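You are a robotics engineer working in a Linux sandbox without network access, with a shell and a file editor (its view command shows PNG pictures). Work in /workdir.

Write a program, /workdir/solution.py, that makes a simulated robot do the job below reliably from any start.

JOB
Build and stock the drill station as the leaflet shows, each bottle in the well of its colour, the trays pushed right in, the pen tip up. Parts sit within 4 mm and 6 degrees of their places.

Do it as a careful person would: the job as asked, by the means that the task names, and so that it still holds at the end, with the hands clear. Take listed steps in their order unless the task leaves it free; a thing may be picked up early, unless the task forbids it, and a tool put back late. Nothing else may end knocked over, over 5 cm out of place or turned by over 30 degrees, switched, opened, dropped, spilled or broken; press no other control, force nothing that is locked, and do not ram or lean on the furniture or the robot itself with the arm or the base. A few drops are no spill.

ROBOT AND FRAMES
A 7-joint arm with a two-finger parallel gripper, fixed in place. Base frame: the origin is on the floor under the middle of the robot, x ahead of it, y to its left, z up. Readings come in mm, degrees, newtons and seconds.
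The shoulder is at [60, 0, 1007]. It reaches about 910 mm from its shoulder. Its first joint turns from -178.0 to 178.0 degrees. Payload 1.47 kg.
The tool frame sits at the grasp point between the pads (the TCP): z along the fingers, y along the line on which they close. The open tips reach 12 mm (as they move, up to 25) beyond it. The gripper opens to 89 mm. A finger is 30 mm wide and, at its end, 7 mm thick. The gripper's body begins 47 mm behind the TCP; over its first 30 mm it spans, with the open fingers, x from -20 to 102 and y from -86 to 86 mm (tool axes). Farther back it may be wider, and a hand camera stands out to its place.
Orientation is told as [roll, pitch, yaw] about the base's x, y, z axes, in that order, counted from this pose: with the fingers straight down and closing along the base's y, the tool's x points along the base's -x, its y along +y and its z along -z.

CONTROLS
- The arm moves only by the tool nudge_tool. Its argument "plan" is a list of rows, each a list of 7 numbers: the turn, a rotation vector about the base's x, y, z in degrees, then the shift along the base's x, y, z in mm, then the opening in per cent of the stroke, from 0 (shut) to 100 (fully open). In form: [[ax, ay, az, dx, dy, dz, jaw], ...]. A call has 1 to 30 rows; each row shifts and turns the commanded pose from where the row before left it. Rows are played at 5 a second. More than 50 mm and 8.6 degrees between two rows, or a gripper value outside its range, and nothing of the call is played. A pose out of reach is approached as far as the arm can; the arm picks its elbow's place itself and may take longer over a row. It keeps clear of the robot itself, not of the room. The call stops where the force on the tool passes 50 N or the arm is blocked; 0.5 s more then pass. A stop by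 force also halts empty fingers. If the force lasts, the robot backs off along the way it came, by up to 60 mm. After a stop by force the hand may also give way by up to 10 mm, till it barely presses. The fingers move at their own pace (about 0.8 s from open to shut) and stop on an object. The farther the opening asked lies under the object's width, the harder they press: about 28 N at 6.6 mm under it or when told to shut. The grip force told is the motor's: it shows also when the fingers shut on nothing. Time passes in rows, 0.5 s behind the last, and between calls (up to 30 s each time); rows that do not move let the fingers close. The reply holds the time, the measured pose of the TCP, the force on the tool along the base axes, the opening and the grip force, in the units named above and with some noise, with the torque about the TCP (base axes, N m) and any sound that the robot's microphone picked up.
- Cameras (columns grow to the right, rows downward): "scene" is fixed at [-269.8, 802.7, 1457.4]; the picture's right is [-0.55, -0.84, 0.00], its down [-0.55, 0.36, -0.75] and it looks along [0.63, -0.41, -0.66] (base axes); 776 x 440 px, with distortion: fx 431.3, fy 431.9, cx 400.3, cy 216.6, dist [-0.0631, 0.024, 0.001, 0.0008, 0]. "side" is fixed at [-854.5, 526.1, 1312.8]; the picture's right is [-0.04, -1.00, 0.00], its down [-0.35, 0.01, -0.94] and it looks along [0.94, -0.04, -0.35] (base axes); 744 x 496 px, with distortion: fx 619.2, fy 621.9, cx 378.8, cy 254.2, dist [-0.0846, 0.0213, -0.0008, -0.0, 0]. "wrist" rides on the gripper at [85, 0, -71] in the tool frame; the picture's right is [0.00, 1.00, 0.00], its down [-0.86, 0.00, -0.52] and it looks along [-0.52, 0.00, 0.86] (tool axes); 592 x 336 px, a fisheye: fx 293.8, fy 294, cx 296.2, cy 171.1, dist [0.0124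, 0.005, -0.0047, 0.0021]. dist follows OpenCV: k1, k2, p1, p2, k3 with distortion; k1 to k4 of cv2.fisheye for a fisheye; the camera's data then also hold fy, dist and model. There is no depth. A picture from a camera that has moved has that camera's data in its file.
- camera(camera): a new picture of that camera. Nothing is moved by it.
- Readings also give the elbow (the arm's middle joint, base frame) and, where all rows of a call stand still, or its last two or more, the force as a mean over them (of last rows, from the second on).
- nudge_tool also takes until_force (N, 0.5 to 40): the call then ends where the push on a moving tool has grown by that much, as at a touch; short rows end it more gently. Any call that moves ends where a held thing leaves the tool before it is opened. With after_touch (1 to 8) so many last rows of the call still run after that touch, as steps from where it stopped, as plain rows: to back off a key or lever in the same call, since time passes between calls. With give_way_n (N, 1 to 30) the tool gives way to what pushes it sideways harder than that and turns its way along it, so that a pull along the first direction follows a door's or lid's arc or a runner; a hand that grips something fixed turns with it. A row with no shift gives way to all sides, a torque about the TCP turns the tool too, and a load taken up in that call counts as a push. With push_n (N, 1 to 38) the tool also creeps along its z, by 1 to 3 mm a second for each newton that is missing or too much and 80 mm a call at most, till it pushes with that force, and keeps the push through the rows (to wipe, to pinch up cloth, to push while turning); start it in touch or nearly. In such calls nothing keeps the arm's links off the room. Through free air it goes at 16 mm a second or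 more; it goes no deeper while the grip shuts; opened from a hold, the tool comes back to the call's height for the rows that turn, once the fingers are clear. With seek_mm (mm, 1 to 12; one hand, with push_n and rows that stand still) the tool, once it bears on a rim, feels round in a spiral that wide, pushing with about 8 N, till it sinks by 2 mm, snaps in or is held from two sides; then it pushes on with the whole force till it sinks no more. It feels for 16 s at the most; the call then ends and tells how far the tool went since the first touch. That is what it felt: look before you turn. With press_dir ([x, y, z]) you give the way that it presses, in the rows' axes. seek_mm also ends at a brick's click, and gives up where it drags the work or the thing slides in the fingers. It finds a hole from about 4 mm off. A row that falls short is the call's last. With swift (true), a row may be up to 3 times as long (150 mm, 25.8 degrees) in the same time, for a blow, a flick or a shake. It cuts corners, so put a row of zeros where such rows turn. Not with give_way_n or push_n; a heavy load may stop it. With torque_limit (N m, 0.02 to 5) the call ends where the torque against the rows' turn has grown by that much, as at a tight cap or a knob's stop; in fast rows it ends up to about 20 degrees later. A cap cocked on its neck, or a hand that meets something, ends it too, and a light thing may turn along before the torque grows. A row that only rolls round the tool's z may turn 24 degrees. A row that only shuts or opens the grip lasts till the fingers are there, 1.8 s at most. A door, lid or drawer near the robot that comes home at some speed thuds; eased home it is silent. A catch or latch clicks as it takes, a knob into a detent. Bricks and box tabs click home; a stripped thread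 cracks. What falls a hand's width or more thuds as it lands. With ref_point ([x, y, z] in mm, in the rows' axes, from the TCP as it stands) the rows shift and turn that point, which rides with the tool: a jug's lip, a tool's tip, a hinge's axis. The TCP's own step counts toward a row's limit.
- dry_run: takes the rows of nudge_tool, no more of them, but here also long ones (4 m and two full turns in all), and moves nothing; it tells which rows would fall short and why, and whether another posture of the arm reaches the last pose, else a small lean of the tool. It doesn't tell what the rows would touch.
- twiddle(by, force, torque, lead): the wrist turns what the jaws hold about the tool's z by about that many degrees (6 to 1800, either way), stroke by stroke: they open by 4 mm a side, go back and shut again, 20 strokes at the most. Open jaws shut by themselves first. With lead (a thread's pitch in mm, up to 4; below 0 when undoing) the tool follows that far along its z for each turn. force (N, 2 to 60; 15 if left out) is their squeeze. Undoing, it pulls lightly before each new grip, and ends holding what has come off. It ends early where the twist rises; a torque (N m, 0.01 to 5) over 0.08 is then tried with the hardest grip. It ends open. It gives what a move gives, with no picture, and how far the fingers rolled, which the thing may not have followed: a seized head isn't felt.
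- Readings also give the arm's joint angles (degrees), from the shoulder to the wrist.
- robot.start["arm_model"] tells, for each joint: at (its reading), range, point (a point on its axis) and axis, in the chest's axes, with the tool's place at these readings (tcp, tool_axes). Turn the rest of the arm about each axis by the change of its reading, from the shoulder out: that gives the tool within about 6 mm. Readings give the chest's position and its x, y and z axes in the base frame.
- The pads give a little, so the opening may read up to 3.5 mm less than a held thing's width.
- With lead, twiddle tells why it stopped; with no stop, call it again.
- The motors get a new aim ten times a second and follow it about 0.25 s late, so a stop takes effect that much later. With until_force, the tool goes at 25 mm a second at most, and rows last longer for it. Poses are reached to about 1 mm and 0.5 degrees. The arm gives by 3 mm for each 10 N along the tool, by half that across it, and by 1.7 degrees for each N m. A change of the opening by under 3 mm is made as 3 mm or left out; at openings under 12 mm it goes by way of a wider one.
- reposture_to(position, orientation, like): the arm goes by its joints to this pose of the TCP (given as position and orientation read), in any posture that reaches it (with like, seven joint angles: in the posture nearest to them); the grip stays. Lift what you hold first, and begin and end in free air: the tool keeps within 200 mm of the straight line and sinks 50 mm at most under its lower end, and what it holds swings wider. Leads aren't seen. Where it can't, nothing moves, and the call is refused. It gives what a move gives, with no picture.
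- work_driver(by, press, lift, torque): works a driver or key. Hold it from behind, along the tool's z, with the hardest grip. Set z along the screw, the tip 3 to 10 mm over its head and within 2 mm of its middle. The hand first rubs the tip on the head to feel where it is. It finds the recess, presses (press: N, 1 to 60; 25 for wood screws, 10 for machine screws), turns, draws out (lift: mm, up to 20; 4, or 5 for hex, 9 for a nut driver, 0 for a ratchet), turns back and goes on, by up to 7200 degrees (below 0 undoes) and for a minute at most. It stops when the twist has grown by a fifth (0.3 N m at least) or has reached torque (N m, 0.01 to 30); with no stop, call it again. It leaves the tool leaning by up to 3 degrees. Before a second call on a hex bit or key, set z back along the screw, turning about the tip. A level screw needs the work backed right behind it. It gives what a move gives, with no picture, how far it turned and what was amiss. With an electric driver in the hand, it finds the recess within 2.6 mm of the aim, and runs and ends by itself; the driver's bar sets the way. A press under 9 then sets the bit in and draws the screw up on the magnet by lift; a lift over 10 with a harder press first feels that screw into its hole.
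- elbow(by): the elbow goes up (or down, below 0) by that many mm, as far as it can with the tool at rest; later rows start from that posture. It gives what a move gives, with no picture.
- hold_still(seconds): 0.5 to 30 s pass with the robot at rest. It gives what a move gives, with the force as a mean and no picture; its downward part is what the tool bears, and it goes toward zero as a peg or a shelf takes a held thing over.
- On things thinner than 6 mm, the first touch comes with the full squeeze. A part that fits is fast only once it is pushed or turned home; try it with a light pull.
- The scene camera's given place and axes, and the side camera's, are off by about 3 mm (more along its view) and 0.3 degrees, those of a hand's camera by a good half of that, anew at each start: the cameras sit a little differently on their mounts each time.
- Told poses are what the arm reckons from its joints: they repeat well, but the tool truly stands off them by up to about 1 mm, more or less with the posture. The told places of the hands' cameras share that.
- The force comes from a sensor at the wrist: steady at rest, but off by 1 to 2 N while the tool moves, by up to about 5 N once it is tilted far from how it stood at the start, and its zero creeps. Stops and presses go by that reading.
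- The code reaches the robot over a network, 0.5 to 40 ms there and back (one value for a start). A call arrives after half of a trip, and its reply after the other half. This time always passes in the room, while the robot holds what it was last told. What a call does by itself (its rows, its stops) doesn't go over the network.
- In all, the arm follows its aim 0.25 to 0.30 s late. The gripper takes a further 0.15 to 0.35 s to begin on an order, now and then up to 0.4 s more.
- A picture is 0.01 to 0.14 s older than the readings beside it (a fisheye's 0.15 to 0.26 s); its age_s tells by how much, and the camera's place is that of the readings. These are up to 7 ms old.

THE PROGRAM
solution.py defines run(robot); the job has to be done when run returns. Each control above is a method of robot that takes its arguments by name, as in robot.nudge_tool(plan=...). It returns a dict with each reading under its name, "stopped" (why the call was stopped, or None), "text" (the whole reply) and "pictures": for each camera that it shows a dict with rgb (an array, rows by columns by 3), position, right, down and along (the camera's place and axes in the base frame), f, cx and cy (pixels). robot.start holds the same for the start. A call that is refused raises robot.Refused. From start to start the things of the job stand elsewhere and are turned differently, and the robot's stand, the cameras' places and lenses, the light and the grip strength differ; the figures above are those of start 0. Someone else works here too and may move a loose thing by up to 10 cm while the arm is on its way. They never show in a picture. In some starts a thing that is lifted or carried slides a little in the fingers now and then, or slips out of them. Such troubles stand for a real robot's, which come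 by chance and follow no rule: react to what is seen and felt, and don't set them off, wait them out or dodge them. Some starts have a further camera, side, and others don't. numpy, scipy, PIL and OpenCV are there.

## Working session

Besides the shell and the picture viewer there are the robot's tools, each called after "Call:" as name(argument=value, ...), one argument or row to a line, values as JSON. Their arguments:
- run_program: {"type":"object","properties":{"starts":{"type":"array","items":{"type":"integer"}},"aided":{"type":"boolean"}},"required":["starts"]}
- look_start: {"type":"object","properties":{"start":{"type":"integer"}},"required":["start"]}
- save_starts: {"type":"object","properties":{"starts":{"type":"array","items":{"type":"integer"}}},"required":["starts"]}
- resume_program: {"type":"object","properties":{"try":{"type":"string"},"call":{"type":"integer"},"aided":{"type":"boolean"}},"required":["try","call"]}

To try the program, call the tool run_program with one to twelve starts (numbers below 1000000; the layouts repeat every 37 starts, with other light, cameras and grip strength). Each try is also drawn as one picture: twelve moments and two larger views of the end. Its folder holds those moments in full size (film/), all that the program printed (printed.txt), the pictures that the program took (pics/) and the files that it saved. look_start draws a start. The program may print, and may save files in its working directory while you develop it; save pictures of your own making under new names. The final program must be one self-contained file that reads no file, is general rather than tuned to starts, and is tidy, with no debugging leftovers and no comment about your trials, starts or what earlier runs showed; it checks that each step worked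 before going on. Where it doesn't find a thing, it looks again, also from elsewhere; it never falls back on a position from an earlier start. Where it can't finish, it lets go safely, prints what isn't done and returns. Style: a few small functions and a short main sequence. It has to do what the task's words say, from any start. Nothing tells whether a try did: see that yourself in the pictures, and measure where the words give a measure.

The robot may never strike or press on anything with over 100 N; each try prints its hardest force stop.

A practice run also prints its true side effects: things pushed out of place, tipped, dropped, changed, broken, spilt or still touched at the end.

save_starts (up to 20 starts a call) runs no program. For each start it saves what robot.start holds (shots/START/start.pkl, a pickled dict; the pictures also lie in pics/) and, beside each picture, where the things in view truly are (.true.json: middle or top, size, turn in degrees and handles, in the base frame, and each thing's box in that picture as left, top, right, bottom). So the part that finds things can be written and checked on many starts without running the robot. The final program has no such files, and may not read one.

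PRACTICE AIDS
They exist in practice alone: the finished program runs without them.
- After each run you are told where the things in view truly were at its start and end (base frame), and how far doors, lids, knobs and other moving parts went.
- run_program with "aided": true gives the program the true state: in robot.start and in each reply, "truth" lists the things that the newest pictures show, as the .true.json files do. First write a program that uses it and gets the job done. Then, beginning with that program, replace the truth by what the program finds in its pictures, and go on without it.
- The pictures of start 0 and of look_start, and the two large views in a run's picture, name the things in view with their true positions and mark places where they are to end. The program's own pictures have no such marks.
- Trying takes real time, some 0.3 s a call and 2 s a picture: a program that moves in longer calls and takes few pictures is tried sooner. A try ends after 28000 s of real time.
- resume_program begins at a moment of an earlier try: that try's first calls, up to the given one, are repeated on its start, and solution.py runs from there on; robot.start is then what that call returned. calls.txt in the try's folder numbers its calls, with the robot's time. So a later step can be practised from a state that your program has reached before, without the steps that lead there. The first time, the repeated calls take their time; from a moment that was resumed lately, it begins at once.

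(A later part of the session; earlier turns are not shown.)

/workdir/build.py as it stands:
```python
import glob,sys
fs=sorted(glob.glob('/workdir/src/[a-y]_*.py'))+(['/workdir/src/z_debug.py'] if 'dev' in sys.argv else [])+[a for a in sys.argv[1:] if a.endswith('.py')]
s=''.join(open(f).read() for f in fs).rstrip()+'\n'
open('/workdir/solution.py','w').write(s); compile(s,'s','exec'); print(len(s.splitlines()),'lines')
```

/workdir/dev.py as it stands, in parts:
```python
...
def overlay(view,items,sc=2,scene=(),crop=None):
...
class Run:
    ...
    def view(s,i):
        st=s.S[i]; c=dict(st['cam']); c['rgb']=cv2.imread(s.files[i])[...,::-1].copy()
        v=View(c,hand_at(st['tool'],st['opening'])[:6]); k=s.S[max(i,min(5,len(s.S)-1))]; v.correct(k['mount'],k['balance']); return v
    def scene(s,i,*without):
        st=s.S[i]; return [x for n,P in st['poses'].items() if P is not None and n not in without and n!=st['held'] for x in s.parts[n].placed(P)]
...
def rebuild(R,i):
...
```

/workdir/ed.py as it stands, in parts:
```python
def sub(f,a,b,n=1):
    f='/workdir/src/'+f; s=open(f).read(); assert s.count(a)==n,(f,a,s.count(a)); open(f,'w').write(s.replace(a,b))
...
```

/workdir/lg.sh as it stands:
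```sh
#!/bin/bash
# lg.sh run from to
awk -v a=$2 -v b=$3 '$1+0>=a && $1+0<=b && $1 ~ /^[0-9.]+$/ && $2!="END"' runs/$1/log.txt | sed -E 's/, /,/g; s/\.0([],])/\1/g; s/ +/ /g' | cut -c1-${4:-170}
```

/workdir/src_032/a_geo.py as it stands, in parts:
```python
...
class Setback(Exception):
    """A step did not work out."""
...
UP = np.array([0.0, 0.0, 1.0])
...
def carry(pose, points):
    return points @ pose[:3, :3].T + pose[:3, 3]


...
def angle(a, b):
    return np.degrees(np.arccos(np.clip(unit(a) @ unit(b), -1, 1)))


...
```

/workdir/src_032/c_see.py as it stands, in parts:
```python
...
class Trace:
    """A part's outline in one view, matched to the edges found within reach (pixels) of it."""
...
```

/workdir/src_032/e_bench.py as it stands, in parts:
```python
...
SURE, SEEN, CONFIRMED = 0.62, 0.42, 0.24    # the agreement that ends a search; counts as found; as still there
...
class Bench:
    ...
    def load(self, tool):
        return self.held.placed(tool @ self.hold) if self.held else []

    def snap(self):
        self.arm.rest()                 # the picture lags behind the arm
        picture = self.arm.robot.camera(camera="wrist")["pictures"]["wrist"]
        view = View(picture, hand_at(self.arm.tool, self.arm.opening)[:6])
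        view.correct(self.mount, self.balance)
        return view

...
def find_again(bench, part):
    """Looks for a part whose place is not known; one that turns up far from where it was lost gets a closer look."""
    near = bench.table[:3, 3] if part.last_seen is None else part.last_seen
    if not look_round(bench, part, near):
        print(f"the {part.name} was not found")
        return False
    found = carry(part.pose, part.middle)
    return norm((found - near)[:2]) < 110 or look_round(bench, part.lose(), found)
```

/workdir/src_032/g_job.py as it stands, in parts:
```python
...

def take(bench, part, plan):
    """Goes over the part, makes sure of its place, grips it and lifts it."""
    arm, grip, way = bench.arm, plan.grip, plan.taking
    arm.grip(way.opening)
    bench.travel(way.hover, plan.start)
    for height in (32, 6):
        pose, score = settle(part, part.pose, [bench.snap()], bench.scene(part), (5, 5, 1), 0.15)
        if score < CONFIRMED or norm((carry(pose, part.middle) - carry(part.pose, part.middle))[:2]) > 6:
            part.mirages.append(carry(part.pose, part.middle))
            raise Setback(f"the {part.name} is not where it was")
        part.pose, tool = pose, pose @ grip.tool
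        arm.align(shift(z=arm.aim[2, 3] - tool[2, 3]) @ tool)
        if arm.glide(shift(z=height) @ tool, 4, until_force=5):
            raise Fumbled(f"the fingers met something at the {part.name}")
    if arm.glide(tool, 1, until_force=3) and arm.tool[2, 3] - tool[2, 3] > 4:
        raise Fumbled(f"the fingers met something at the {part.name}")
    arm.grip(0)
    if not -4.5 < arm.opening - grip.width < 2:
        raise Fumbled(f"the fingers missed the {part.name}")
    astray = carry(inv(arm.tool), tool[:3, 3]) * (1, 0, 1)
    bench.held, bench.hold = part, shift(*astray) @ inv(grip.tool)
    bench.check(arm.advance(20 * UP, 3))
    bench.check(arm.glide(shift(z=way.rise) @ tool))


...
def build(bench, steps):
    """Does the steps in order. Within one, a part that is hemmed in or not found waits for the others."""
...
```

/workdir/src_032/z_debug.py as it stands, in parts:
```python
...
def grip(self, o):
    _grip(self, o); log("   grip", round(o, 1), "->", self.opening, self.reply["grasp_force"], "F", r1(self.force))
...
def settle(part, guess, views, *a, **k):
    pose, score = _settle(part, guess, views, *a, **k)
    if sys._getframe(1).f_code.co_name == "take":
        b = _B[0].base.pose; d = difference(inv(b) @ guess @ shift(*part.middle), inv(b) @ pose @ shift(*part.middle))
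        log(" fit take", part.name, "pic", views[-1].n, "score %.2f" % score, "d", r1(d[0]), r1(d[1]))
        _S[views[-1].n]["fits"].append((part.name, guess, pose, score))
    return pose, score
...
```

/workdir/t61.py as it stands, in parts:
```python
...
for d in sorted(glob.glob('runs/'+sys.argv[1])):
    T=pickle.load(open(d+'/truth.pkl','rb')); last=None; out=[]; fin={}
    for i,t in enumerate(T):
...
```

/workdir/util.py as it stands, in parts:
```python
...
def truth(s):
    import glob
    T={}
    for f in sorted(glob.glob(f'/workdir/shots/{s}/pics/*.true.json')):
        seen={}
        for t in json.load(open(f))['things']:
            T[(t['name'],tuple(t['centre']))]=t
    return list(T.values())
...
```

View /workdir/runs/033_start215/film.png

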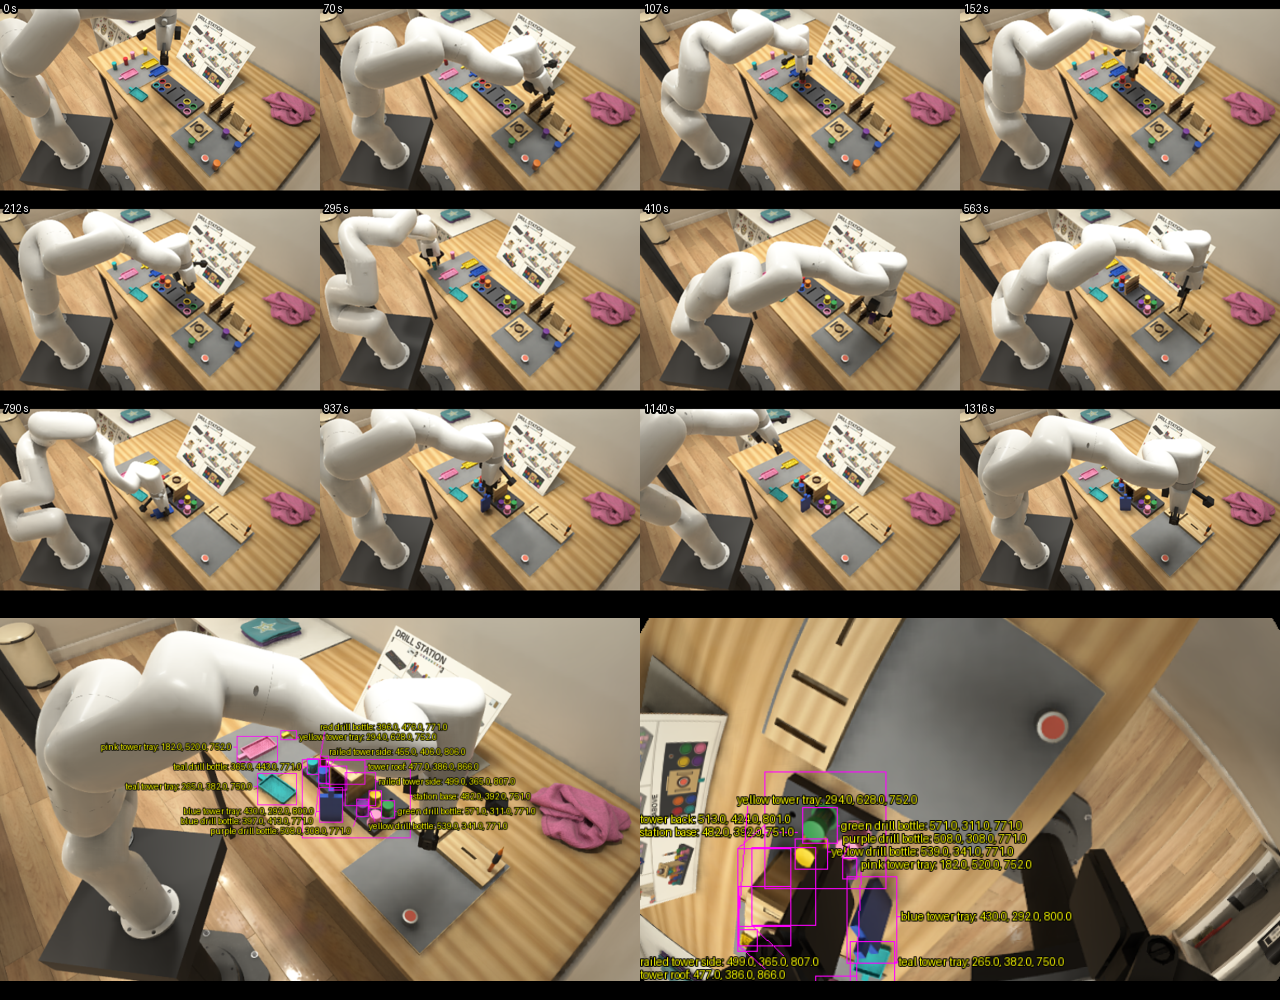

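```bash
cd /workdir && python t44.py 033_start215 85 86 90 92 && cat src/c_see.py | sed -n 1,326p
```

```text
# ---------------------------------------------------------------- seeing

# hue, how far it may stray, least and most saturation
COLOURS = {"red": (0, 9, 0.4, 1), "orange": (23, 7, 0.5, 1), "yellow": (52, 14, 0.42, 1), "green": (128, 20, 0.2, 1),
           "teal": (177, 18, 0.15, 1), "blue": (227, 18, 0.22, 1), "purple": (280, 20, 0.2, 1),
           "pink": (339, 20, 0.17, 0.56), "wood": (36, 12, 0.2, 1), "wax": (6, 11, 0.3, 1)}
BLURS = (3, 3, 2, 2, 1.5, 1.5, 1, 1)
CHANCE = np.random.default_rng(0)


class View:
    """One picture with its camera."""

    def __init__(self, picture, hand=()):
        self.lens, self.hand = picture, list(hand)
        self.rgb = cv2.GaussianBlur(picture["rgb"].astype(np.float32), (0, 0), 0.7)
        self.tones = 150 * np.log(self.rgb + 50)     # edges in the shade count as much as those in the light
        self.told = shift(*picture["position"])
        self.told[:3, :3] = np.transpose([picture[axis] for axis in ("right", "down", "along")])
        self.correct(np.eye(4), np.ones(3))

    def correct(self, mount, balance):
        """Takes in how the camera truly sits on its mount, and its colour cast."""
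        self.pose, self.balance, self.likeness = self.told @ mount, balance, {}

    def project(self, points, pose=None):
        x, y, z = np.moveaxis(carry(inv(self.pose if pose is None else pose), points), -1, 0)
        k, radius = self.lens["dist"], np.hypot(x, y) + 1e-9
        if self.lens["model"] == "fisheye":
            off = np.arctan2(radius, z)
            scale = off * np.polyval([*k[::-1], 1], off ** 2) / radius
        else:
            z = np.maximum(z, radius / 2)
            scale = np.polyval([k[4], k[1], k[0], 1], (radius / z) ** 2) / z
        return np.stack([self.lens["f"] * x * scale + self.lens["cx"],
                         self.lens["fy"] * y * scale + self.lens["cy"]], -1)

    def contains(self, pixels):
        margin = np.minimum(pixels, np.array(self.rgb.shape[1::-1]) - 1 - pixels)
        return (margin.min(-1) > 3) & (margin.sum(-1) > 30)

    @cached_property
    def edges(self):
        """The picture's edges, their directions as doubled angles, blurred less and less."""
        slope = (cv2.Sobel(self.tones, -1, 1, 0) + 1j * cv2.Sobel(self.tones, -1, 0, 1)) / 8
        field = (slope ** 2).sum(2) / ((abs(slope) ** 2).sum(2) + 100)
        return [cv2.GaussianBlur(np.float32(np.dstack([field.real, field.imag])), (0, 0), blur) for blur in BLURS]

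    def colour(self, name):
        """How well each pixel has the colour, from 0 to 1."""
        if name not in self.likeness:
            hue, saturation, value = cv2.split(cv2.cvtColor(self.rgb * np.float32(self.balance), cv2.COLOR_RGB2HSV))
            if name == "dark":
                match = np.clip((95 - value) / 30, 0, 1)
            elif name == "white":
                match = np.clip((value - 110) / 40, 0, 1) * np.clip((0.25 - saturation) / 0.1, 0, 1)
            else:
                middle, stray, least, most = COLOURS[name]
                stray = stray * np.clip(60 / (value + 1), 1, 2.5)       # hues are unsure in the shade
                match = (np.clip(2.5 - 2 * abs((hue - middle + 180) % 360 - 180) / stray, 0, 1)
                         * np.clip(np.minimum(saturation - least, most - saturation) / 0.1 + 0.5, 0, 1))
            self.likeness[name] = match
        return self.likeness[name]


def sample(image, pixels):
    pixels = np.float32(pixels)
    return cv2.remap(image, pixels[..., 0], pixels[..., 1], cv2.INTER_LINEAR, borderMode=cv2.BORDER_REPLICATE)


def hidden(eye, points, solids):
    """Which points have one of the (solid, pose) between them and the eye."""
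    rays, found = unit(points - eye), np.zeros(len(points), bool)
    for solid, pose in solids:
        near = norm(np.cross(rays, carry(pose, solid.centre) - eye), axis=1) < solid.radius
        if near.any():
            into = inv(pose)
            found[near] |= solid.crossing(carry(into, eye), carry(into, points[near])) < 1
    return found


def outline(part, pose, eye):
    """Points on the outlines that the part shows to the eye: place, tangent and which piece."""
    eye, pieces = carry(inv(pose), eye), part.solids + part.marks
    rows = []
    for index, piece in enumerate(pieces):
        chosen = piece.showing(eye, pose[2, :3]) & (piece.plain > 0)
        points, tangents = piece.points[chosen], piece.tangents[chosen]
        shown = piece.window.crossing(eye, points) < 1 if piece.window else np.ones(len(points), bool)
        for solid in part.solids[bool(piece.window):]:
            merges = solid is not piece and solid.colour and (solid.colour, solid.plain) == (piece.colour, piece.plain)
            shown &= solid.crossing(eye, points) >= (np.inf if merges else 1)
        rows.append(np.c_[points, tangents, np.full(len(points), index)][shown])
    rows = np.vstack(rows)
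    return rows[:, :3], rows[:, 3:6], rows[:, 6].astype(int)


class Trace:
    """A part's outline in one view, matched to the edges found within reach (pixels) of it."""

    def __init__(self, view, part, pose, scene, reach):
        eye, self.view, self.pieces = view.pose[:3, 3], view, part.solids + part.marks
        points, tangents, index = outline(part, pose, eye)
        pixels = view.project(carry(pose, points))
        keep = view.contains(pixels)
        keep[keep] = ~hidden(eye, carry(pose, points[keep]), view.hand + scene)
        self.points, self.index, self.pixels = points[keep], index[keep], pixels[keep]
        along = unit(view.project(carry(pose, self.points + 0.1 * tangents[keep])) - self.pixels)
        centres = view.project(carry(pose, np.array([piece.centre for piece in self.pieces])))
        across = along[:, ::-1] * [-1, 1]
        self.outward = across * np.sign(((self.pixels - centres[self.index]) * across).sum(1, keepdims=True))
        self.grain = np.maximum(0.6 * view.lens["f"] / norm(carry(pose, self.points) - eye, axis=1), 1)
        self.plain = np.array([piece.plain for piece in self.pieces])[self.index]
        self.offset, self.strength = self.search(along, reach) if keep.any() else (np.zeros(0),) * 2
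        self.weight = self.strength * self.plain

    def search(self, along, reach):
        steps = np.arange(-reach - 1, reach + 1.1, 0.5)
        outward, along = (way[:, None] * self.grain[:, None, None] for way in (self.outward, along))
        line = self.pixels[:, None] + steps[:, None] * outward
        left, right = (sample(self.view.tones, line + side * along) for side in (-0.7, 0.7))
        across = norm((left + right)[:, 2:] - (left + right)[:, :-2], axis=2) / 2
        askew = norm(left - right, axis=2)[:, 1:-1] / 1.4
        before, middle, after = across[:, :-2], across[:, 1:-1], across[:, 2:]
        peak = (middle >= before) & (middle > after) & (middle > 3) & (askew[:, 1:-1] < 0.6 * middle)
        merit = peak * np.sqrt(middle) * np.exp(-0.5 * (steps[2:-2] / reach) ** 2)
        best = np.arange(len(merit)), merit.argmax(1)
        bend = np.minimum(before[best] - 2 * middle[best] + after[best], -1e-6)
        fine = np.clip((before[best] - after[best]) / bend / 4, -0.25, 0.25)
        return steps[2:-2][best[1]] + fine, peak[best] * np.minimum(middle[best] / 10, 1)

    def errors(self, pose, camera=None):
        moved = self.view.project(carry(pose, self.points), camera) - self.pixels
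        return (moved * self.outward).sum(1) / self.grain - self.offset

    def support(self):
        """For each point, from 0 to 1: an edge lies right there, with the right colour inside."""
        support = np.sqrt(self.strength) * np.clip(2 - abs(self.offset) / 0.7, 0, 1)
        inside = (self.pixels - 1.8 * self.grain[:, None] * self.outward)[None]
        for index in set(self.index):
            if self.pieces[index].colour:
                match = sample(self.view.colour(self.pieces[index].colour), inside)[0]
                support = np.where(self.index == index, support * (0.2 + 0.8 * match), support)
        return support


first_of, score_of = itemgetter(0), itemgetter(1)


def robust_step(errors, weight, values, spread, scale):
    """One robust least-squares step on values that are expected within spread of zero."""
    now = errors(values)
    slopes = np.transpose([(errors(values + 0.01 * step) - now) / 0.01 for step in np.eye(len(values))])
    prior, change = (2 / np.array(spread)) ** 2, np.zeros(len(values))
    for _ in range(6):
        trust = weight / (1 + ((now + slopes @ change) / scale) ** 2)
        change = -np.linalg.solve(slopes.T @ (trust[:, None] * slopes) + np.diag(prior),
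                                  slopes.T @ (trust * now) + prior * values)
    return values + change


def fit(part, guess, views, scene, spread, pivot=None, reaches=(5, 3, 2, 1.5)):
    """Draws the part's outline onto the pictures' edges; returns the pose and how well it agrees.

    spread tells how far it may shift along and turn about the pivot's axes.
    """
    pivot = shift(*carry(guess, part.middle)) if pivot is None else pivot
    relative, values = inv(pivot) @ guess, np.zeros(6)

    def errors(step):
        pose = pivot @ twist(step) @ relative
        return np.concatenate([trace.errors(pose) for trace in traces])

    for reach in reaches:
        traces = [Trace(view, part, pivot @ twist(values) @ relative, scene, reach) for view in views]
        weight = np.concatenate([trace.weight for trace in traces])
        values = robust_step(errors, weight, values, spread, reach / 4)
    pose = pivot @ twist(values) @ relative
    return pose, agreement(part, pose, views, scene)


def grope(part, guess, views, scene):
    """Betters a rough guess by trying many poses round it, in a cloud that closes in on the best."""
    pivot = shift(*carry(guess, part.middle))
    traces = [trace for view in views if len((trace := Trace(view, part, guess, scene, 1)).points)]
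    middle, spread = np.zeros(6), np.diag([6, 6, 6, 8, 8, 8]) ** 2
    for stage in range(len(BLURS)):
        steps = CHANCE.multivariate_normal(middle, spread, 500)
        turns, merits = Rotation.from_rotvec(steps[:, 3:], degrees=True).as_matrix(), np.zeros(len(steps))
        for trace in traces:
            every = slice(None, None, 1 + len(trace.points) // 70)
            points = carry(inv(pivot) @ guess, trace.points[every]) @ turns.transpose(0, 2, 1) + steps[:, None, :3]
            found = sample(trace.view.edges[stage], trace.view.project(carry(pivot, points))) @ [1, -1j]
            merits += (found * (trace.outward[every] @ [1, 1j]) ** 2).real @ trace.plain[every]
        best = steps[np.argsort(-merits)[:25]]
        middle, spread = best.mean(0), 1.3 * np.cov(best.T)
    return pivot @ twist(middle) @ inv(pivot) @ guess


def best_fit(part, guesses, views, scene, spread, enough):
    """The best fit from several guesses, which are tried till one agrees well enough."""
    best = None, -1.0
    for guess in guesses:
        best = max(best, fit(part, guess, views, scene, spread), key=score_of)
        if best[1] > enough:
            break
    return best


def around(pose, radius):
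    return [pose] + [pose @ shift(x, y) for x, y in circle(radius, count=6)]


def settle(part, guess, views, scene, spread, margin, reaches=(5, 3, 2, 1.5)):
    """Fits a part at rest: level, unless it agrees better by a margin when it is let lie askew."""
    level = fit(part, guess, views, scene, (*spread, 0.01, 0.01, 15), reaches=reaches)
    askew = fit(part, level[0], views, scene, (10, 10, 10, 15, 15, 15), reaches=reaches)
    return askew if askew[1] > level[1] + margin and 3 < angle(askew[0][2, :3], level[0][2, :3]) < 25 else level


def agreement(part, pose, views, scene):
    traces = [Trace(view, part, pose, scene, 1.5) for view in views]
    return sum(trace.support() @ trace.plain for trace in traces) / max(sum(trace.plain.sum() for trace in traces), 20)


def hollow_shows(part, pose, views, scene):
    """Tells whether the part's hollow is seen where it should be; its outline is the same either way up."""
    traces = [Trace(view, part, pose, scene, 1.5) for view in views]
    support = np.concatenate([trace.support()[trace.index >= len(part.solids)] for trace in traces])
    return part.hollow and support.sum() > 0.45 * max(len(support), 40)


def silhouette(view, solids, grow):
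    mask = np.zeros(view.rgb.shape[:2], np.uint8)
    for solid, pose in solids:
        cv2.fillConvexPoly(mask, cv2.convexHull(np.int32(view.project(carry(pose, solid.probes)).round())), 1)
    return cv2.dilate(mask, None, iterations=grow) > 0


def overspill(part, pose, view):
    """How much of the part's colour shows just outside its outline, from 0 to 1."""
    solids, colour = part.placed(pose), part.solids[0].colour
    fringe = silhouette(view, solids, 7) & ~silhouette(view, solids, 2) & ~silhouette(view, view.hand, 6)
    return view.colour(colour)[fringe].mean() if colour and fringe.any() else 0.0


def evidence(views, points, colours):
    """Edge directions (as doubled angles) and colours that the views show on a level grid."""
    edges, seen = np.zeros(points.shape[:2], np.complex64), np.zeros(points.shape[:2], np.float32)
    tints = {colour: np.zeros_like(seen) for colour in colours}
    for view in views:
        pixels, eye = view.project(points), view.pose[:3, 3]
        coarse = points[::4, ::4]
        covered = hidden(eye, coarse.reshape(-1, 3), view.hand).reshape(coarse.shape[:2])
        covered = cv2.resize(np.float32(covered), seen.shape[::-1]) > 0
        weight = np.float32((view.contains(pixels) & ~covered) * unit(eye - points)[..., 2].clip(0) ** 2)
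        image = cv2.GaussianBlur(sample(view.rgb, pixels), (0, 0), 0.6)
        slope = (cv2.Sobel(image, -1, 1, 0) + 1j * cv2.Sobel(image, -1, 0, 1)) / 8
        edges += weight * (slope ** 2).sum(2) / ((abs(slope) ** 2).sum(2) + 60)
        for colour in colours:
            tints[colour] += weight * sample(view.colour(colour), pixels)
        seen += weight
    return edges / (seen + 0.3), {colour: tint / (seen + 0.3) for colour, tint in tints.items()}


def candidates(part, rest, views, area, size, cell):
    """Poses of a resting part within a level area (its frame and half sizes), the likeliest first."""
    pieces, rest = part.solids + part.marks, shift(*-carry(rest, part.middle)[:2]) @ rest
    points, tangents, index = outline(part, rest, np.array([0, 0, 1e5]))
    every = slice(None, None, 1 + len(points) // 120)
    points, tangents, index = carry(rest, points[every]), tangents[every] @ rest[:3, :3].T, index[every]
    places, normals = points[:, :2] @ [1, 1j], tangents[:, :2] @ [1j, -1]
    inward = carry(rest, np.array([pieces[i].centre for i in index]))[:, :2] @ [1, 1j] - places
    normals = -normals * np.sign((normals * inward.conj()).real)
    rim = int(abs(places).max() / cell) + 4
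    xs, ys = (cell * np.arange(-int(half / cell) - rim, int(half / cell) + rim + 1) for half in size)
    levels = points[:, 2].max() - 4 * cell * np.round((points[:, 2].max() - points[:, 2]) / (4 * cell))
    colours = {piece.colour for piece in pieces} - {None, "wood", "dark"}
    maps = {z: evidence(views, carry(area, np.dstack(np.broadcast_arrays(xs, ys[:, None], z))), colours)
            for z in set(levels)}

    def window(image, at):
        column, row = rim + round(at.real / cell), rim + round(at.imag / cell)
        return image[row:row + len(ys) - 2 * rim, column:column + len(xs) - 2 * rim]

    period = part.period if abs(rest[2, 2]) > 0.99 else 360
    best = heading = np.zeros((len(ys) - 2 * rim, len(xs) - 2 * rim), np.float32)
    for yaw in np.arange(0, max(period, 1), np.degrees(1.6 / rim)):
        spin, score = np.exp(1j * np.radians(yaw)), np.zeros_like(best)
        for at, normal, z, i in zip(places * spin, normals * spin, levels, index):
            edges, tints = maps[z]
            score += (window(edges, at) * np.complex64(normal.conj() ** 2)).real
            if pieces[i].colour in tints:
                tint = tints[pieces[i].colour]
                score += window(tint, at - 1.5 * cell * normal) - 0.7 * window(tint, at + 2.5 * cell * normal)
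        heading, best = np.where(score > best, yaw, heading), np.maximum(score, best)
    rows, columns = np.nonzero((best == cv2.dilate(best, np.ones((5, 5)))) & (best > 0))
    order = np.argsort(-best[rows, columns])[:40]
    return [area @ shift(xs[rim + c], ys[rim + r]) @ turn(z=heading[r, c]) @ rest
            for r, c in zip(rows[order], columns[order])]


def calibrate(base, views):
    """Measures the base's pose, and the hand camera's seat on its mount, from several views of the base."""
    start, values, traces = base.pose, np.zeros(12), []
    for view in views:
        pose, _ = best_fit(base, around(start, 6) + around(start, 12)[1:], [view], [], (20, 20, 10, 1, 1, 3), 0.85)
        traces.append(Trace(view, base, pose, [], 1.5))

    def errors(step):
        pose, mount = start @ twist(step[:6]), twist(step[6:])
        return np.concatenate([trace.errors(pose, trace.view.told @ mount) for trace in traces])

    weight = np.concatenate([trace.weight for trace in traces])
    for scale in (8, 4, 2):
        values = robust_step(errors, weight, values, [30, 30, 30, 0.01, 0.01, 30] + [3] * 3 + [0.17] * 3, scale)
    return start @ twist(values[:6]), twist(values[6:])


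def colour_cast(base, views):
    """The gains that turn the base's plain middle grey."""
    spots = carry(base.pose, np.c_[circle(18, 0, TOWER_Y), np.zeros(24)])
    grey = np.mean([sample(view.rgb, view.project(spots)[None])[0] for view in views], (0, 1))
    return grey.mean() / grey
```

View /workdir/a.png

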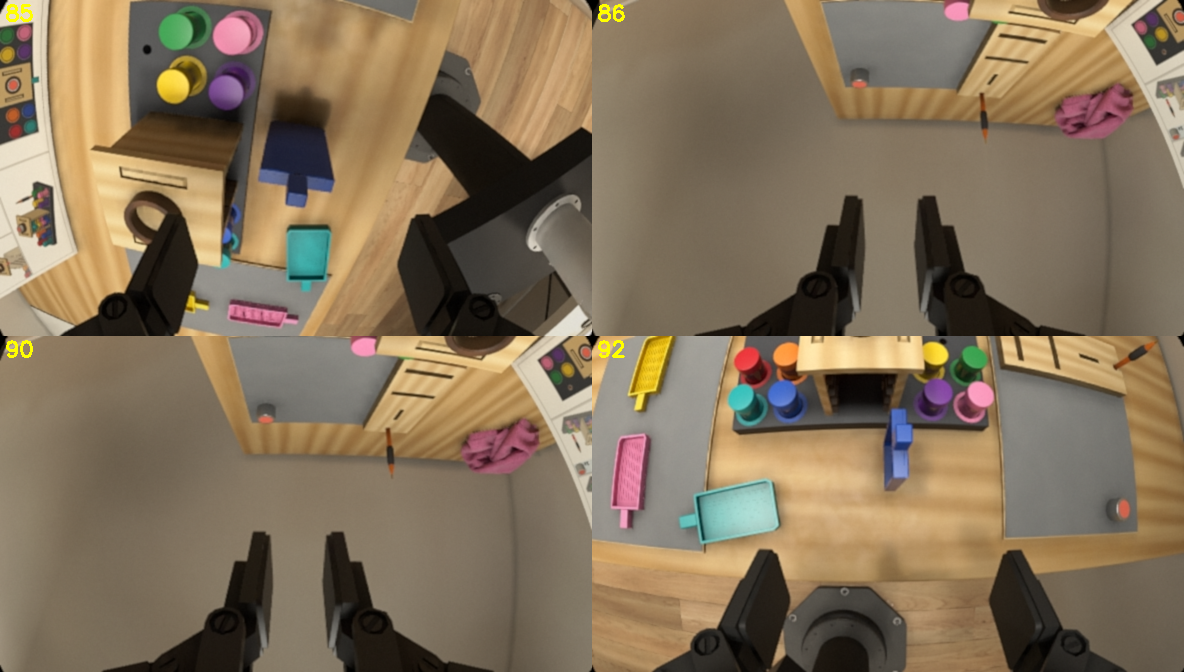

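```bash
cd /workdir && cat dev.py | head -60; cat > t70.py <<'E'
from dev import *
import glob,re
out=[]
for d in sorted(glob.glob('runs/033_*')+glob.glob('runs/030_*')+glob.glob('runs/029_*')+glob.glob('runs/032_*')):
    run=d.split('/')[1]; R=Run(run)
    for i,s in enumerate(R.S):
        if s['why']=='take' and s['fits']:
            try:
                b,N,S=rebuild(R,i); name,g,P,sc=s['fits'][0]; p=N[name]
                n=Trace(R.view(i),p,g,b.scene(p),1).plain.sum()
                out.append((round(n),run,i,name,round(sc,2)))
            except Exception as e: print(run,i,e)
out.sort(); print(len(out)); print(*out[:30],sep='\n')
import collections
for k in ('bottle','side','back','roof','tray','pen','pot'):
    v=[o[0] for o in out if k in o[3]]; print(k,np.percentile(v,[0,5,50,100]))
E
time python t70.py
```

```text
import glob,pickle,json,sys
src=''.join(open(f).read() for f in sorted(glob.glob('/workdir/src/[a-y]_*.py')))
exec(compile(src,'core','exec'),globals())
from util import save,sheet,truth,load
def overlay(view,items,sc=2,scene=(),crop=None):
    im=cv2.resize(view.lens['rgb'],None,fx=sc,fy=sc,interpolation=cv2.INTER_CUBIC); U=[]
    for part,pose in items:
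        t=Trace(view,part,pose,[s for s in scene if s[0] not in part.solids],1.5)
        if len(t.pixels)==0: continue
        for (u,v),s in zip((t.pixels+.5)*sc-.5,t.support()):
            cv2.circle(im,(int(round(u)),int(round(v))),1,(0,255,255) if s>.5 else (255,0,255),-1); U.append((u,v))
    if crop and U:
        U=np.array(U); a=np.maximum(U.min(0)-crop,0).astype(int); b=(U.max(0)+crop).astype(int); im=im[a[1]:b[1],a[0]:b[0]]
    return im
def yaw(P): return np.degrees(np.arctan2(P[1,0],P[0,0]))
def wview(c,w=89):
    told=shift(*c['position']); told[:3,:3]=np.transpose([c[a] for a in ('right','down','along')])
    M=shift(85,0,-71); M[:3,:3]=np.transpose([[0,1,0],[-.856,0,-.517],[-.517,0,.856]])
    return View(c,hand_at(told@inv(M),w)[:6])
def dataset(s):
    S=pickle.load(open(f'/workdir/runs/006_start{s}/shots.pkl','rb')); V=[wview(c) for _,c,_ in S]
    b=[t for t in truth(s) if t['name']=='station base'][0]
    base=base_part(); base.pose=shift(*b['centre'][:2],762)@turn(z=b['yaw'])
    m,bal=calibrate(base,[V[i] for i in (0,1,2,5)])
    for v in V: v.correct(m,bal)
    return base,V
class Run:
    def __init__(s,d):
        s.d=glob.glob(f'/workdir/runs/{d}')[0]; s.S=pickle.load(open(s.d+'/states.pkl','rb'))
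        s.files=sorted(glob.glob(s.d+'/pics/*_wrist.png'),key=lambda f:int(f.split('/')[-1].split('_')[0]))
        s.files=s.files[len(s.files)-len(s.S):]
        s.parts={p.name:p for p in [p for p,_ in sum(leaflet_steps(),[])]+[base_part(),rack_part(),leaflet_part()]}
    def view(s,i):
        st=s.S[i]; c=dict(st['cam']); c['rgb']=cv2.imread(s.files[i])[...,::-1].copy()
        v=View(c,hand_at(st['tool'],st['opening'])[:6]); k=s.S[max(i,min(5,len(s.S)-1))]; v.correct(k['mount'],k['balance']); return v
    def scene(s,i,*without):
        st=s.S[i]; return [x for n,P in st['poses'].items() if P is not None and n not in without and n!=st['held'] for x in s.parts[n].placed(P)]
    def show(s,i,sc=2,crop=None,only=None):
        st=s.S[i]; return overlay(s.view(i),[(s.parts[n],P) for n,g,P,x in st['fits'] if not only or only in n],sc,s.scene(i,*[f[0] for f in st['fits']]),crop)
class _R:
    def __init__(s,k): s.start=load(k)
def rebuild(R,i):
    "a Bench as it stood at picture i of a run"
    import re
    bench=Bench(_R(int(re.search(r'start(\d+)',R.d)[1])%37)); st=R.S[i]; steps=sum(leaflet_steps(),[]); N={p.name:p for p,_ in steps}
    N.update(base=bench.base,rack=bench.rack,leaflet=leaflet_part())
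    for n,P in st['poses'].items(): N[n].pose=P
    bench.things=[N[n] for n in st['poses']]; bench.mount,bench.balance=st['mount'],st['balance']
    return bench,N,{p.name:s for p,s in steps}
Still running in the background as job /tmp/bash_jobs.1000/d7526fb8ee64 (pid 12976).
```

```bash
kill -- -$(cat /tmp/bash_jobs.1000/d7526fb8ee64/pid); cd /workdir && cat > t70.py <<'E'
from dev import *
import glob,re
out=[]
for d in sorted(glob.glob('runs/033_*')+glob.glob('runs/032_*')):
    run=d.split('/')[1]; R=Run(run)
    for i,s in enumerate(R.S):
        if s['why']=='take' and s['fits']:
            name,g,P,sc=s['fits'][0]; p=R.parts[name]
            n=Trace(R.view(i),p,g,R.scene(i,name),1).plain.sum()
            out.append((round(n),run,i,name,round(sc,2)))
out.sort(); print(len(out)); print(*out[:20],sep='\n')
for k in ('bottle','side','back','roof','tray','pen','pot'):
    v=[o[0] for o in out if k in o[3]]; print(k,np.percentile(v,[0,5,50,100]))
E
time timeout 300 python t70.py
```

```text
483
(0, '033_start215', 86, 'blue tray', np.float64(0.0))
(0, '033_start215', 90, 'blue tray', np.float64(0.0))
(34, '033_start208', 19, 'yellow bottle', np.float64(0.95))
(34, '033_start208', 20, 'yellow bottle', np.float64(0.85))
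(34, '033_start214', 25, 'yellow bottle', np.float64(0.87))
(34, '033_start214', 26, 'yellow bottle', np.float64(0.78))
(34, '033_start221', 24, 'yellow bottle', np.float64(0.94))
(34, '033_start221', 25, 'yellow bottle', np.float64(0.97))
(34, '033_start222', 19, 'yellow bottle', np.float64(0.98))
(34, '033_start59', 19, 'yellow bottle', np.float64(0.98))
(34, '033_start59', 20, 'yellow bottle', np.float64(0.78))
(34, '033_start59', 50, 'pink bottle', np.float64(0.96))
(34, '033_start59', 51, 'pink bottle', np.float64(0.86))
(35, '033_start222', 20, 'yellow bottle', np.float64(0.94))
(40, '033_start208', 44, 'pink bottle', np.float64(0.82))
(40, '033_start215', 19, 'yellow bottle', np.float64(0.65))
(40, '033_start215', 34, 'blue bottle', np.float64(0.81))
(40, '033_start217', 19, 'yellow bottle', np.float64(0.64))
(42, '033_start208', 45, 'pink bottle', np.float64(0.67))
(43, '033_start215', 20, 'yellow bottle', np.float64(0.8))
bottle [34.   35.75 50.   55.  ]
side [176.   185.15 192.   207.  ]
back [ 86.   93.8  98.  138. ]
roof [242.   242.15 253.   262.  ]
tray [  0.  114.9 206.  284. ]
pen [ 61.   64.6  96.  100. ]
pot [72. 72. 72. 73.]
real	0m13.505s
user	0m12.709s
sys	0m0.691s
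```

```bash
cd /workdir && python - <<'E'
from ed import sub
sub('g_job.py','''def take(bench, part, plan):''','''def pinpoint(bench, part):
    """Measures the part's place from close by, unless the camera of a leaning hand looks past it."""
    view, scene, middle = bench.snap(), bench.scene(part), carry(part.pose, part.middle)
    if Trace(view, part, part.pose, scene, 1).plain.sum() > 20:
        pose, score = settle(part, part.pose, [view], scene, (5, 5, 1), 0.15)
        if score < CONFIRMED or norm((carry(pose, part.middle) - middle)[:2]) > 6:
            part.mirages.append(middle)
            raise Setback(f"the {part.name} is not where it was")
        part.pose = pose


def take(bench, part, plan):''')
sub('g_job.py','''        pose, score = settle(part, part.pose, [bench.snap()], bench.scene(part), (5, 5, 1), 0.15)
        if score < CONFIRMED or norm((carry(pose, part.middle) - carry(part.pose, part.middle))[:2]) > 6:
            part.mirages.append(carry(part.pose, part.middle))
            raise Setback(f"the {part.name} is not where it was")
        part.pose, tool = pose, pose @ grip.tool
''','''        pinpoint(bench, part)
        tool = part.pose @ grip.tool
''')
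sub('e_bench.py','''        print(f"the {part.name} was not found")
''','''        print(f"the {part.name} was not found")
        part.mirages.clear()
''')
sub('z_debug.py','''co_name == "take":''','''co_name == "pinpoint":''')
E
cat > b2.py <<'E'
def body(bench, steps):
    t = [p for p, _ in steps if p.name == "blue tray"][0]
    t.last_seen = carry(bench.base.pose, np.array([36., -108, 40]))
    t.pose = None
    build(bench, [[s] for s in steps if s[0] is t])
E
python resume.py 033_start215 83 b2.py && python build.py dev r.py
```

```text
resume at call 674 held None look
1895 lines
```

Call:
resume_program(
  try="033_start215",
  call=674,
  aided=true,
)

```text
start 215: the program ran to its end; ended at 981 s after 57 calls; force stops 0; side effects: none; picture: runs/034_start215/film.png
truly, at the start (base frame, mm): station base middle [482.0, 392.0, 751.0], turned -43.0 degrees; railed tower side middle [677.0, 298.0, 806.0], turned -45.0 degrees; railed tower side middle [720.0, 256.0, 806.0], turned -45.0 degrees; tower back middle [767.0, 209.0, 801.0], turned -45.0 degrees; tower roof middle [600.0, 185.0, 756.0], turned -45.0 degrees; blue tower tray middle [355.0, 564.0, 752.0], turned -46.0 degrees; pink tower tray middle [182.0, 520.0, 752.0], turned -46.0 degrees; yellow tower tray middle [294.0, 628.0, 752.0], turned -46.0 degrees; teal tower tray middle [265.0, 382.0, 750.0], turned -124.0 degrees; red drill bottle middle [150.0, 620.0, 771.0], turned 132.0 degrees; orange drill bottle middle [665.0, 7.0, 771.0], turned 10.0 degrees; yellow drill bottle middle [254.0, 734.0, 771.0], turned 38.0 degrees; green drill bottle middle [563.0, 98.0, 771.0], turned -137.0 degrees; teal drill bottle middle [92.0, 569.0, 771.0], turned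 90.0 degrees; blue drill bottle middle [760.0, 98.0, 771.0], turned 134.0 degrees; purple drill bottle middle [716.0, 159.0, 771.0], turned 162.0 degrees
truly, at the end (base frame, mm): station base middle [482.0, 392.0, 751.0], turned -43.0 degrees; railed tower side middle [455.0, 407.0, 806.0], turned -43.0 degrees; railed tower side middle [499.0, 365.0, 807.0], turned 137.0 degrees; tower back middle [513.0, 424.0, 801.0], turned -43.0 degrees; tower roof middle [477.0, 386.0, 866.0], turned -43.0 degrees; blue tower tray middle [468.0, 378.0, 779.0], turned -43.0 degrees; pink tower tray middle [182.0, 520.0, 752.0], turned -46.0 degrees; yellow tower tray middle [294.0, 628.0, 752.0], turned -46.0 degrees; teal tower tray middle [265.0, 382.0, 750.0], turned -124.0 degrees; red drill bottle middle [396.0, 476.0, 771.0], turned -171.0 degrees; orange drill bottle middle [429.0, 446.0, 771.0], turned 140.0 degrees; yellow drill bottle middle [539.0, 341.0, 771.0], turned -5.0 degrees; green drill bottle middle [571.0, 311.0, 771.0], turned -40.0 degrees; teal drill bottle middle [365.0, 443.0, 771.0], turned 68.0 degrees; blue drill bottle middle [397.0, 413.0, 771.0], turned -167.0 degrees; purple drill bottle middle [508.0, 308.0, 771.0], turned 178.0 degrees
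```

```bash
cd /workdir && python build.py dev && cp -r src src_034 && awk '/PLAN pink tray/{f=1} /PLAN yellow tray/{f=0} f' runs/033_start201/log.txt | grep -E "SETBACK|RAKE|PLAN|search|ONWARD|INSERT|fit tried|fit take|MISFIT|grip " | sed -E 's/, /,/g; s/\.0([],])/\1/g; s/ +/ /g' | cut -c1-150 | head -90
```

```text
1875 lines
1173.2 PLAN pink tray lean 15/15 cost 13.1 w 13.8 [42,17,24,124,146,-39,93] [52,-42,-35,153,146,-53,36]
1175.4 grip 29.8 -> 30.0 0.1 F [0.8,0.1,-0.3]
1178.4 fit take pink tray pic 103 score 0.64 d [-0.7,0.6,0.5] [0,0,0.3]
1183.9 fit take pink tray pic 104 score 0.65 d [-0.2,-0,-0.1] [0,0,0.1]
1190.2 grip 0 -> 14.0 27.9 F [0.8,0.1,-0.2]
1204.6 fit tried pink tray pic 105 score 0.55 d [-0.3,-0.5,0.1] [-0,0,-0]
1204.6 fit tried pink tray pic 105 score 0.63 d [-0.3,-0.6,-0.3] [-0.9,-0,-0]
1204.6 fit tried pink tray pic 105 score 0.72 d [0.2,-0.2,1.5] [1.1,-0,-0]
1204.6 SETBACK the pink tray has shifted in the fingers
1206.1 ONWARD final [0,41,31] lean 19
1208.0 fit tried pink tray pic 106 score 0.62 d [-0.1,-0.4,-0.2] [-0.2,-0,0]
1208.0 fit tried pink tray pic 106 score 0.71 d [0.4,-0.2,1.1] [0.8,0,-0]
1215.0 fit tried pink tray pic 107 score 0.53 d [-0.1,0.1,0.8] [-0.2,-0,0]
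1215.0 fit tried pink tray pic 107 score 0.57 d [-0.1,0.2,1.8] [1.1,-0,0]
1215.0 fit tried pink tray pic 107 score 0.71 d [-0.1,1.1,3.7] [1,-0,0]
1241.2 INSERT slide_in False to go 92.6 took 26
1242.4 SETBACK the pink tray does not go in
1245.2 ONWARD final [0,41,31] lean 20
1246.9 fit tried pink tray pic 108 score 0.61 d [0.1,-0.7,-0.3] [0.1,-0,0]
1246.9 fit tried pink tray pic 108 score 0.66 d [0.8,-0.3,0.9] [1.2,0,-0.1]
1253.9 fit tried pink tray pic 109 score 0.55 d [0.1,0,0.4] [-0.3,-0,0]
1253.9 fit tried pink tray pic 109 score 0.60 d [0.1,0,1.4] [1,-0,0]
1253.9 fit tried pink tray pic 109 score 0.68 d [-0.1,-0.2,-0.3] [-0.1,-0,-0]
1253.9 SETBACK the pink tray has shifted in the fingers
1257.6 ONWARD final [0,41,31] lean 15
1259.5 fit tried pink tray pic 110 score 0.55 d [-0,-0.6,-1.1] [-0.5,-0,0]
1259.5 fit tried pink tray pic 110 score 0.60 d [0,-0.7,-1.1] [-0.9,-0,0]
1259.5 fit tried pink tray pic 110 score 0.65 d [0,0.1,2.6] [1.9,-0,0]
1259.5 SETBACK the pink tray has shifted in the fingers
1261.4 ONWARD final [0,41,31] lean 20
1263.3 fit tried pink tray pic 111 score 0.59 d [-0,-0.3,-0] [-0.1,-0,-0]
1271.5 fit tried pink tray pic 112 score 0.52 d [-0,0.3,0.4] [-0.4,0,-0.1]
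1271.5 fit tried pink tray pic 112 score 0.57 d [-0.1,0.4,1.4] [1,0,-0.1]
1271.5 fit tried pink tray pic 112 score 0.73 d [-0.1,1,3.3] [0.8,-0,0]
1301.4 INSERT slide_in False to go 94.1 took 30
1302.6 SETBACK the pink tray does not go in
1305.4 ONWARD PARK [59.8,-108,-17] lean 20
1314.9 fit tried pink tray pic 113 score 0.54 d [-0.2,0,0.2] [-0,0.1,0]
1314.9 fit tried pink tray pic 113 score 0.60 d [0.2,0,-2.2] [-0,2.1,0]
1314.9 SETBACK the pink tray has shifted in the fingers
1316.8 ONWARD PARK [59.8,-108,-17] lean 15
1318.6 fit tried pink tray pic 114 score 0.46 d [0,0,-1.1] [0,0.6,-0.1]
1318.6 fit tried pink tray pic 114 score 0.57 d [-0.3,0.1,-0.9] [-0,1.6,0]
1318.6 SETBACK the pink tray has shifted in the fingers
1320.5 ONWARD PARK [59.8,-108,-17] lean 20
1322.4 fit tried pink tray pic 115 score 0.54 d [-0.3,0,-0.1] [-0,-0.1,0]
1334.9 grip 20.0 -> 19.9 0.3 F [0.7,0,-0.1]
1340.8 grip 89.0 -> 88.5 0.2 F [0.9,0.3,-0.2]
1348.0 search pink tray 3 ([62.3,-108.7,-22],'yaw -90 tilt 0.0 score 0.73')
1348.0 PLAN none pink tray
1348.0 RAKE pink tray [-76.7,-109.2,5.1] -1.5 [119.8,-7.7,-0]
1386.2 grip 0 -> 0.0 22.6 F [0.9,0,-0.3]
1408.6 grip 89.0 -> 88.9 0.0 F [0.8,0.1,-0.1]
1416.7 search pink tray 3 ([162.9,-131.5,-22],'yaw -96 tilt 0.0 score 0.79')
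1416.7 PLAN pink tray PARK[30,-135,-17]up1.0 lean 0/0 cost 8.2 w 56.0 [-23,-14,-0,158,-0,37,-111] [-19,-25,0,159,0,47,67]
1427.8 grip 72 -> 72.2 0.2 F [0.8,0.1,-0.2]
1432.6 fit take pink tray pic 122 score 0.91 d [0,0.5,1.1] [-0,-0,-0.1]
1436.3 fit take pink tray pic 123 score 0.87 d [-0.3,-0.1,0.3] [-0,-0,0]
1445.7 grip 0 -> 56.2 27.4 F [0.9,0.1,-0.1]
1460.4 fit tried pink tray pic 124 score 0.89 d [0.4,-0.1,-0.1] [-0,-0.1,-0.1]
1470.0 grip 66 -> 65.9 0.1 F [0.9,0,0]
1477.9 grip 89.0 -> 88.9 0.0 F [0.9,-0.2,0]
1485.2 search pink tray 3 ([30.7,-134.9,-22],'yaw 90 tilt 0.0 score 0.80')
1485.2 PLAN pink tray lean 15/15 cost 17.4 w 13.8 [-36,-5,-1,147,15,49,39] [52,-41,-35,153,146,-53,37]
1490.9 grip 29.8 -> 29.6 0.0 F [1,0.1,0]
1493.0 fit take pink tray pic 128 score 0.73 d [-0.8,0.1,0.7] [0,0,0.1]
1499.2 fit take pink tray pic 129 score 0.54 d [-0,-0.2,-0.2] [0,0,0.3]
1505.5 grip 0 -> 14.0 27.7 F [0.9,0.1,0.1]
1522.3 fit tried pink tray pic 130 score 0.57 d [0.4,0,-0.2] [-0.1,-0,0]
1522.3 fit tried pink tray pic 130 score 0.63 d [0.4,0.4,3.2] [2.5,-0,0]
1529.8 fit tried pink tray pic 131 score 0.67 d [0,-0.2,1.2] [0.6,0,-0]
1540.9 INSERT slide_in True to go 10.8 took 11
1542.1 grip 23.8 -> 24.2 0.0 F [0.7,0,-0.1]
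1544.9 grip 0 -> 0.0 22.4 F [0.8,0,-0.1]
1557.0 MISFIT pink tray 0.21 [0.5,41.4,31.1]
```

```bash
cd /workdir && cat > t71.py <<'E'
from dev import *
R=Run('033_start201'); ims=[]
for i in (105,107,109,112,130,131):
    st=R.S[i]; p=R.parts[st['held']]; nxt=R.S[i+1]
    P=st['tool']@(nxt['hold'] if nxt['held'] else st['hold'])
    im=overlay(R.view(i),[(p,P)],2,R.scene(i))[100:560,380:800].copy(); cv2.putText(im,str(i),(5,20),0,.7,(255,255,0),2); ims.append(im)
    T=[t for t in pickle.load(open(R.d+'/truth.pkl','rb'))[i] if 'pink' in t['name']]
    print(i, carry(P,p.middle).round(1), [t['centre'] for t in T], angle(P[:3,2],UP).round(1))
cv2.imwrite('a.png',np.vstack([np.hstack(ims[:3]),np.hstack(ims[3:])])[...,::-1])
E
python t71.py; ./lg.sh 033_start201 1207 1243 150 | grep -v "fit "
```

```text
105 [348.8 -16.  894.2] [[349.0, -16.0, 898.0]] 4.5
107 [350.  -16.3 802.3] [[350.0, -16.0, 806.0]] 0.2
109 [350.5 -16.1 805.6] [[351.0, -16.0, 804.0]] 4.5
112 [350.3 -16.2 802.1] [[352.0, -16.0, 805.0]] 0.2
130 [350.6 -15.9 897.6] [[349.0, -15.0, 898.0]] 0.2
131 [349.4 -16.5 801.1] [[348.0, -16.0, 802.0]] 0.2
1207.2 swing [0.5,-186.6,157.6] err [0.2,0.1,-0.3] [-0.1,0.2,0.2] F [0.9,0,-0.3] w 14.0 J[43,-43,-29,156,148,-48,33] dJ 2 
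1209.6 glide [0,-186.1,158] err [-0.4,0.3,-0] [-0.3,0.2,0] F [1,0,-0.4] w 14.0 J147,33 
1214.2 glide [0.4,-186.4,61.8] err [-0,-0.1,-0.1] [0.2,-0.2,-0] F [1,0,-0.2] w 14.0 J139,41 6 
1216.6 glide [0.2,-182.5,61.1] err [-0.4,0,0.2] [-0,-0.2,0.2] F [0.7,0.1,-0.3] w 14.0 J139,41 
1218.5 glide [0.2,-179.1,60] err [-0.3,-10.6,-0.9] [-0,-0.2,0.2] F [0.2,0,-0.7] w 14.0 J139,41 3 STOP 7
1219.7 glide [0.1,-179.1,60.6] err [-0.1,-10.6,0.6] [-0.1,-0,0] F [-0.8,-0.1,-0.4] w 14.0 J139,41 3 STOP 3
1220.5 glide [-0.5,-182.4,61.6] err [-0.1,0.2,0.7] [0.3,0.5,-0.3] F [1,0.3,-0.5] w 14.0 J139,41 
1223.5 glide [-0.2,-178.2,60.8] err [0.3,-9.4,-0.1] [-0.2,-0.2,-0.4] F [0.3,-0.1,-0.7] w 14.0 J139,42 3 STOP 8
1225.6 glide [-0.3,-173.9,60.2] err [-0.1,-5.3,-0.6] [0.2,0.1,0.5] F [1,0,-1.3] w 14.0 J139,41 3 STOP 8
1226.4 glide [1.6,-182.7,61.3] err [0.1,-0.2,0.4] [0.1,-0.1,-0.3] F [1.1,0.1,-0.4] w 14.0 J139,41 
1229.4 glide [0.7,-174.3,60.8] err [-0.8,-5.9,-0.1] [-0,-0.1,-0.4] F [0.2,-0.2,-0.7] w 14.0 J139,41 3 STOP 12
1230.7 glide [0.7,-174.1,61.3] err [0,-5.5,0.5] [0,0,0] F [0.6,-0.1,-0.7] w 14.0 J139,41 3 STOP 4
1231.5 glide [-0.6,-182.4,61.1] err [0.8,0.2,0.2] [-0,-0.1,0.1] F [0.8,0.2,-0.6] w 14.0 J139,41 
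1235.1 glide [-1.9,-174.7,60.8] err [-0.5,-6.1,-0.1] [-0.1,-0.1,0.1] F [0.2,0.4,-0.8] w 14.0 J140,41 3 STOP 11
1236.4 glide [-2.1,-174.8,60.4] err [-0.2,-6.2,-0.4] [0,0,0] F [0.3,0.3,-0.7] w 14.0 J140,41 3 STOP 4
1237.2 glide [2.8,-182.4,61.4] err [0.2,0.1,0.5] [0.3,0.6,0.2] F [1,0.2,-0.6] w 14.0 J139,40 
1239.5 glide [2.3,-177.3,61.1] err [-0.2,-8.6,0.2] [0.1,0.6,0.1] F [1,-0.1,-1.5] w 14.0 J139,39 3 STOP 9
1241.2 glide [2.6,-174.2,61.2] err [0.3,-5.6,0.1] [0.1,-0,-0] F [0.5,0,-1.1] w 14.0 J139,39 3 STOP 6
1241.2 INSERT slide_in False to go 92.6 took 26
1242.4 glide [2.9,-186.5,61.6] err [0.3,0,0.4] [0.1,-0.1,0.1] F [1.2,0.1,-0.3] w 14.0 J139,40 
1242.4 SETBACK the pink tray does not go in
```

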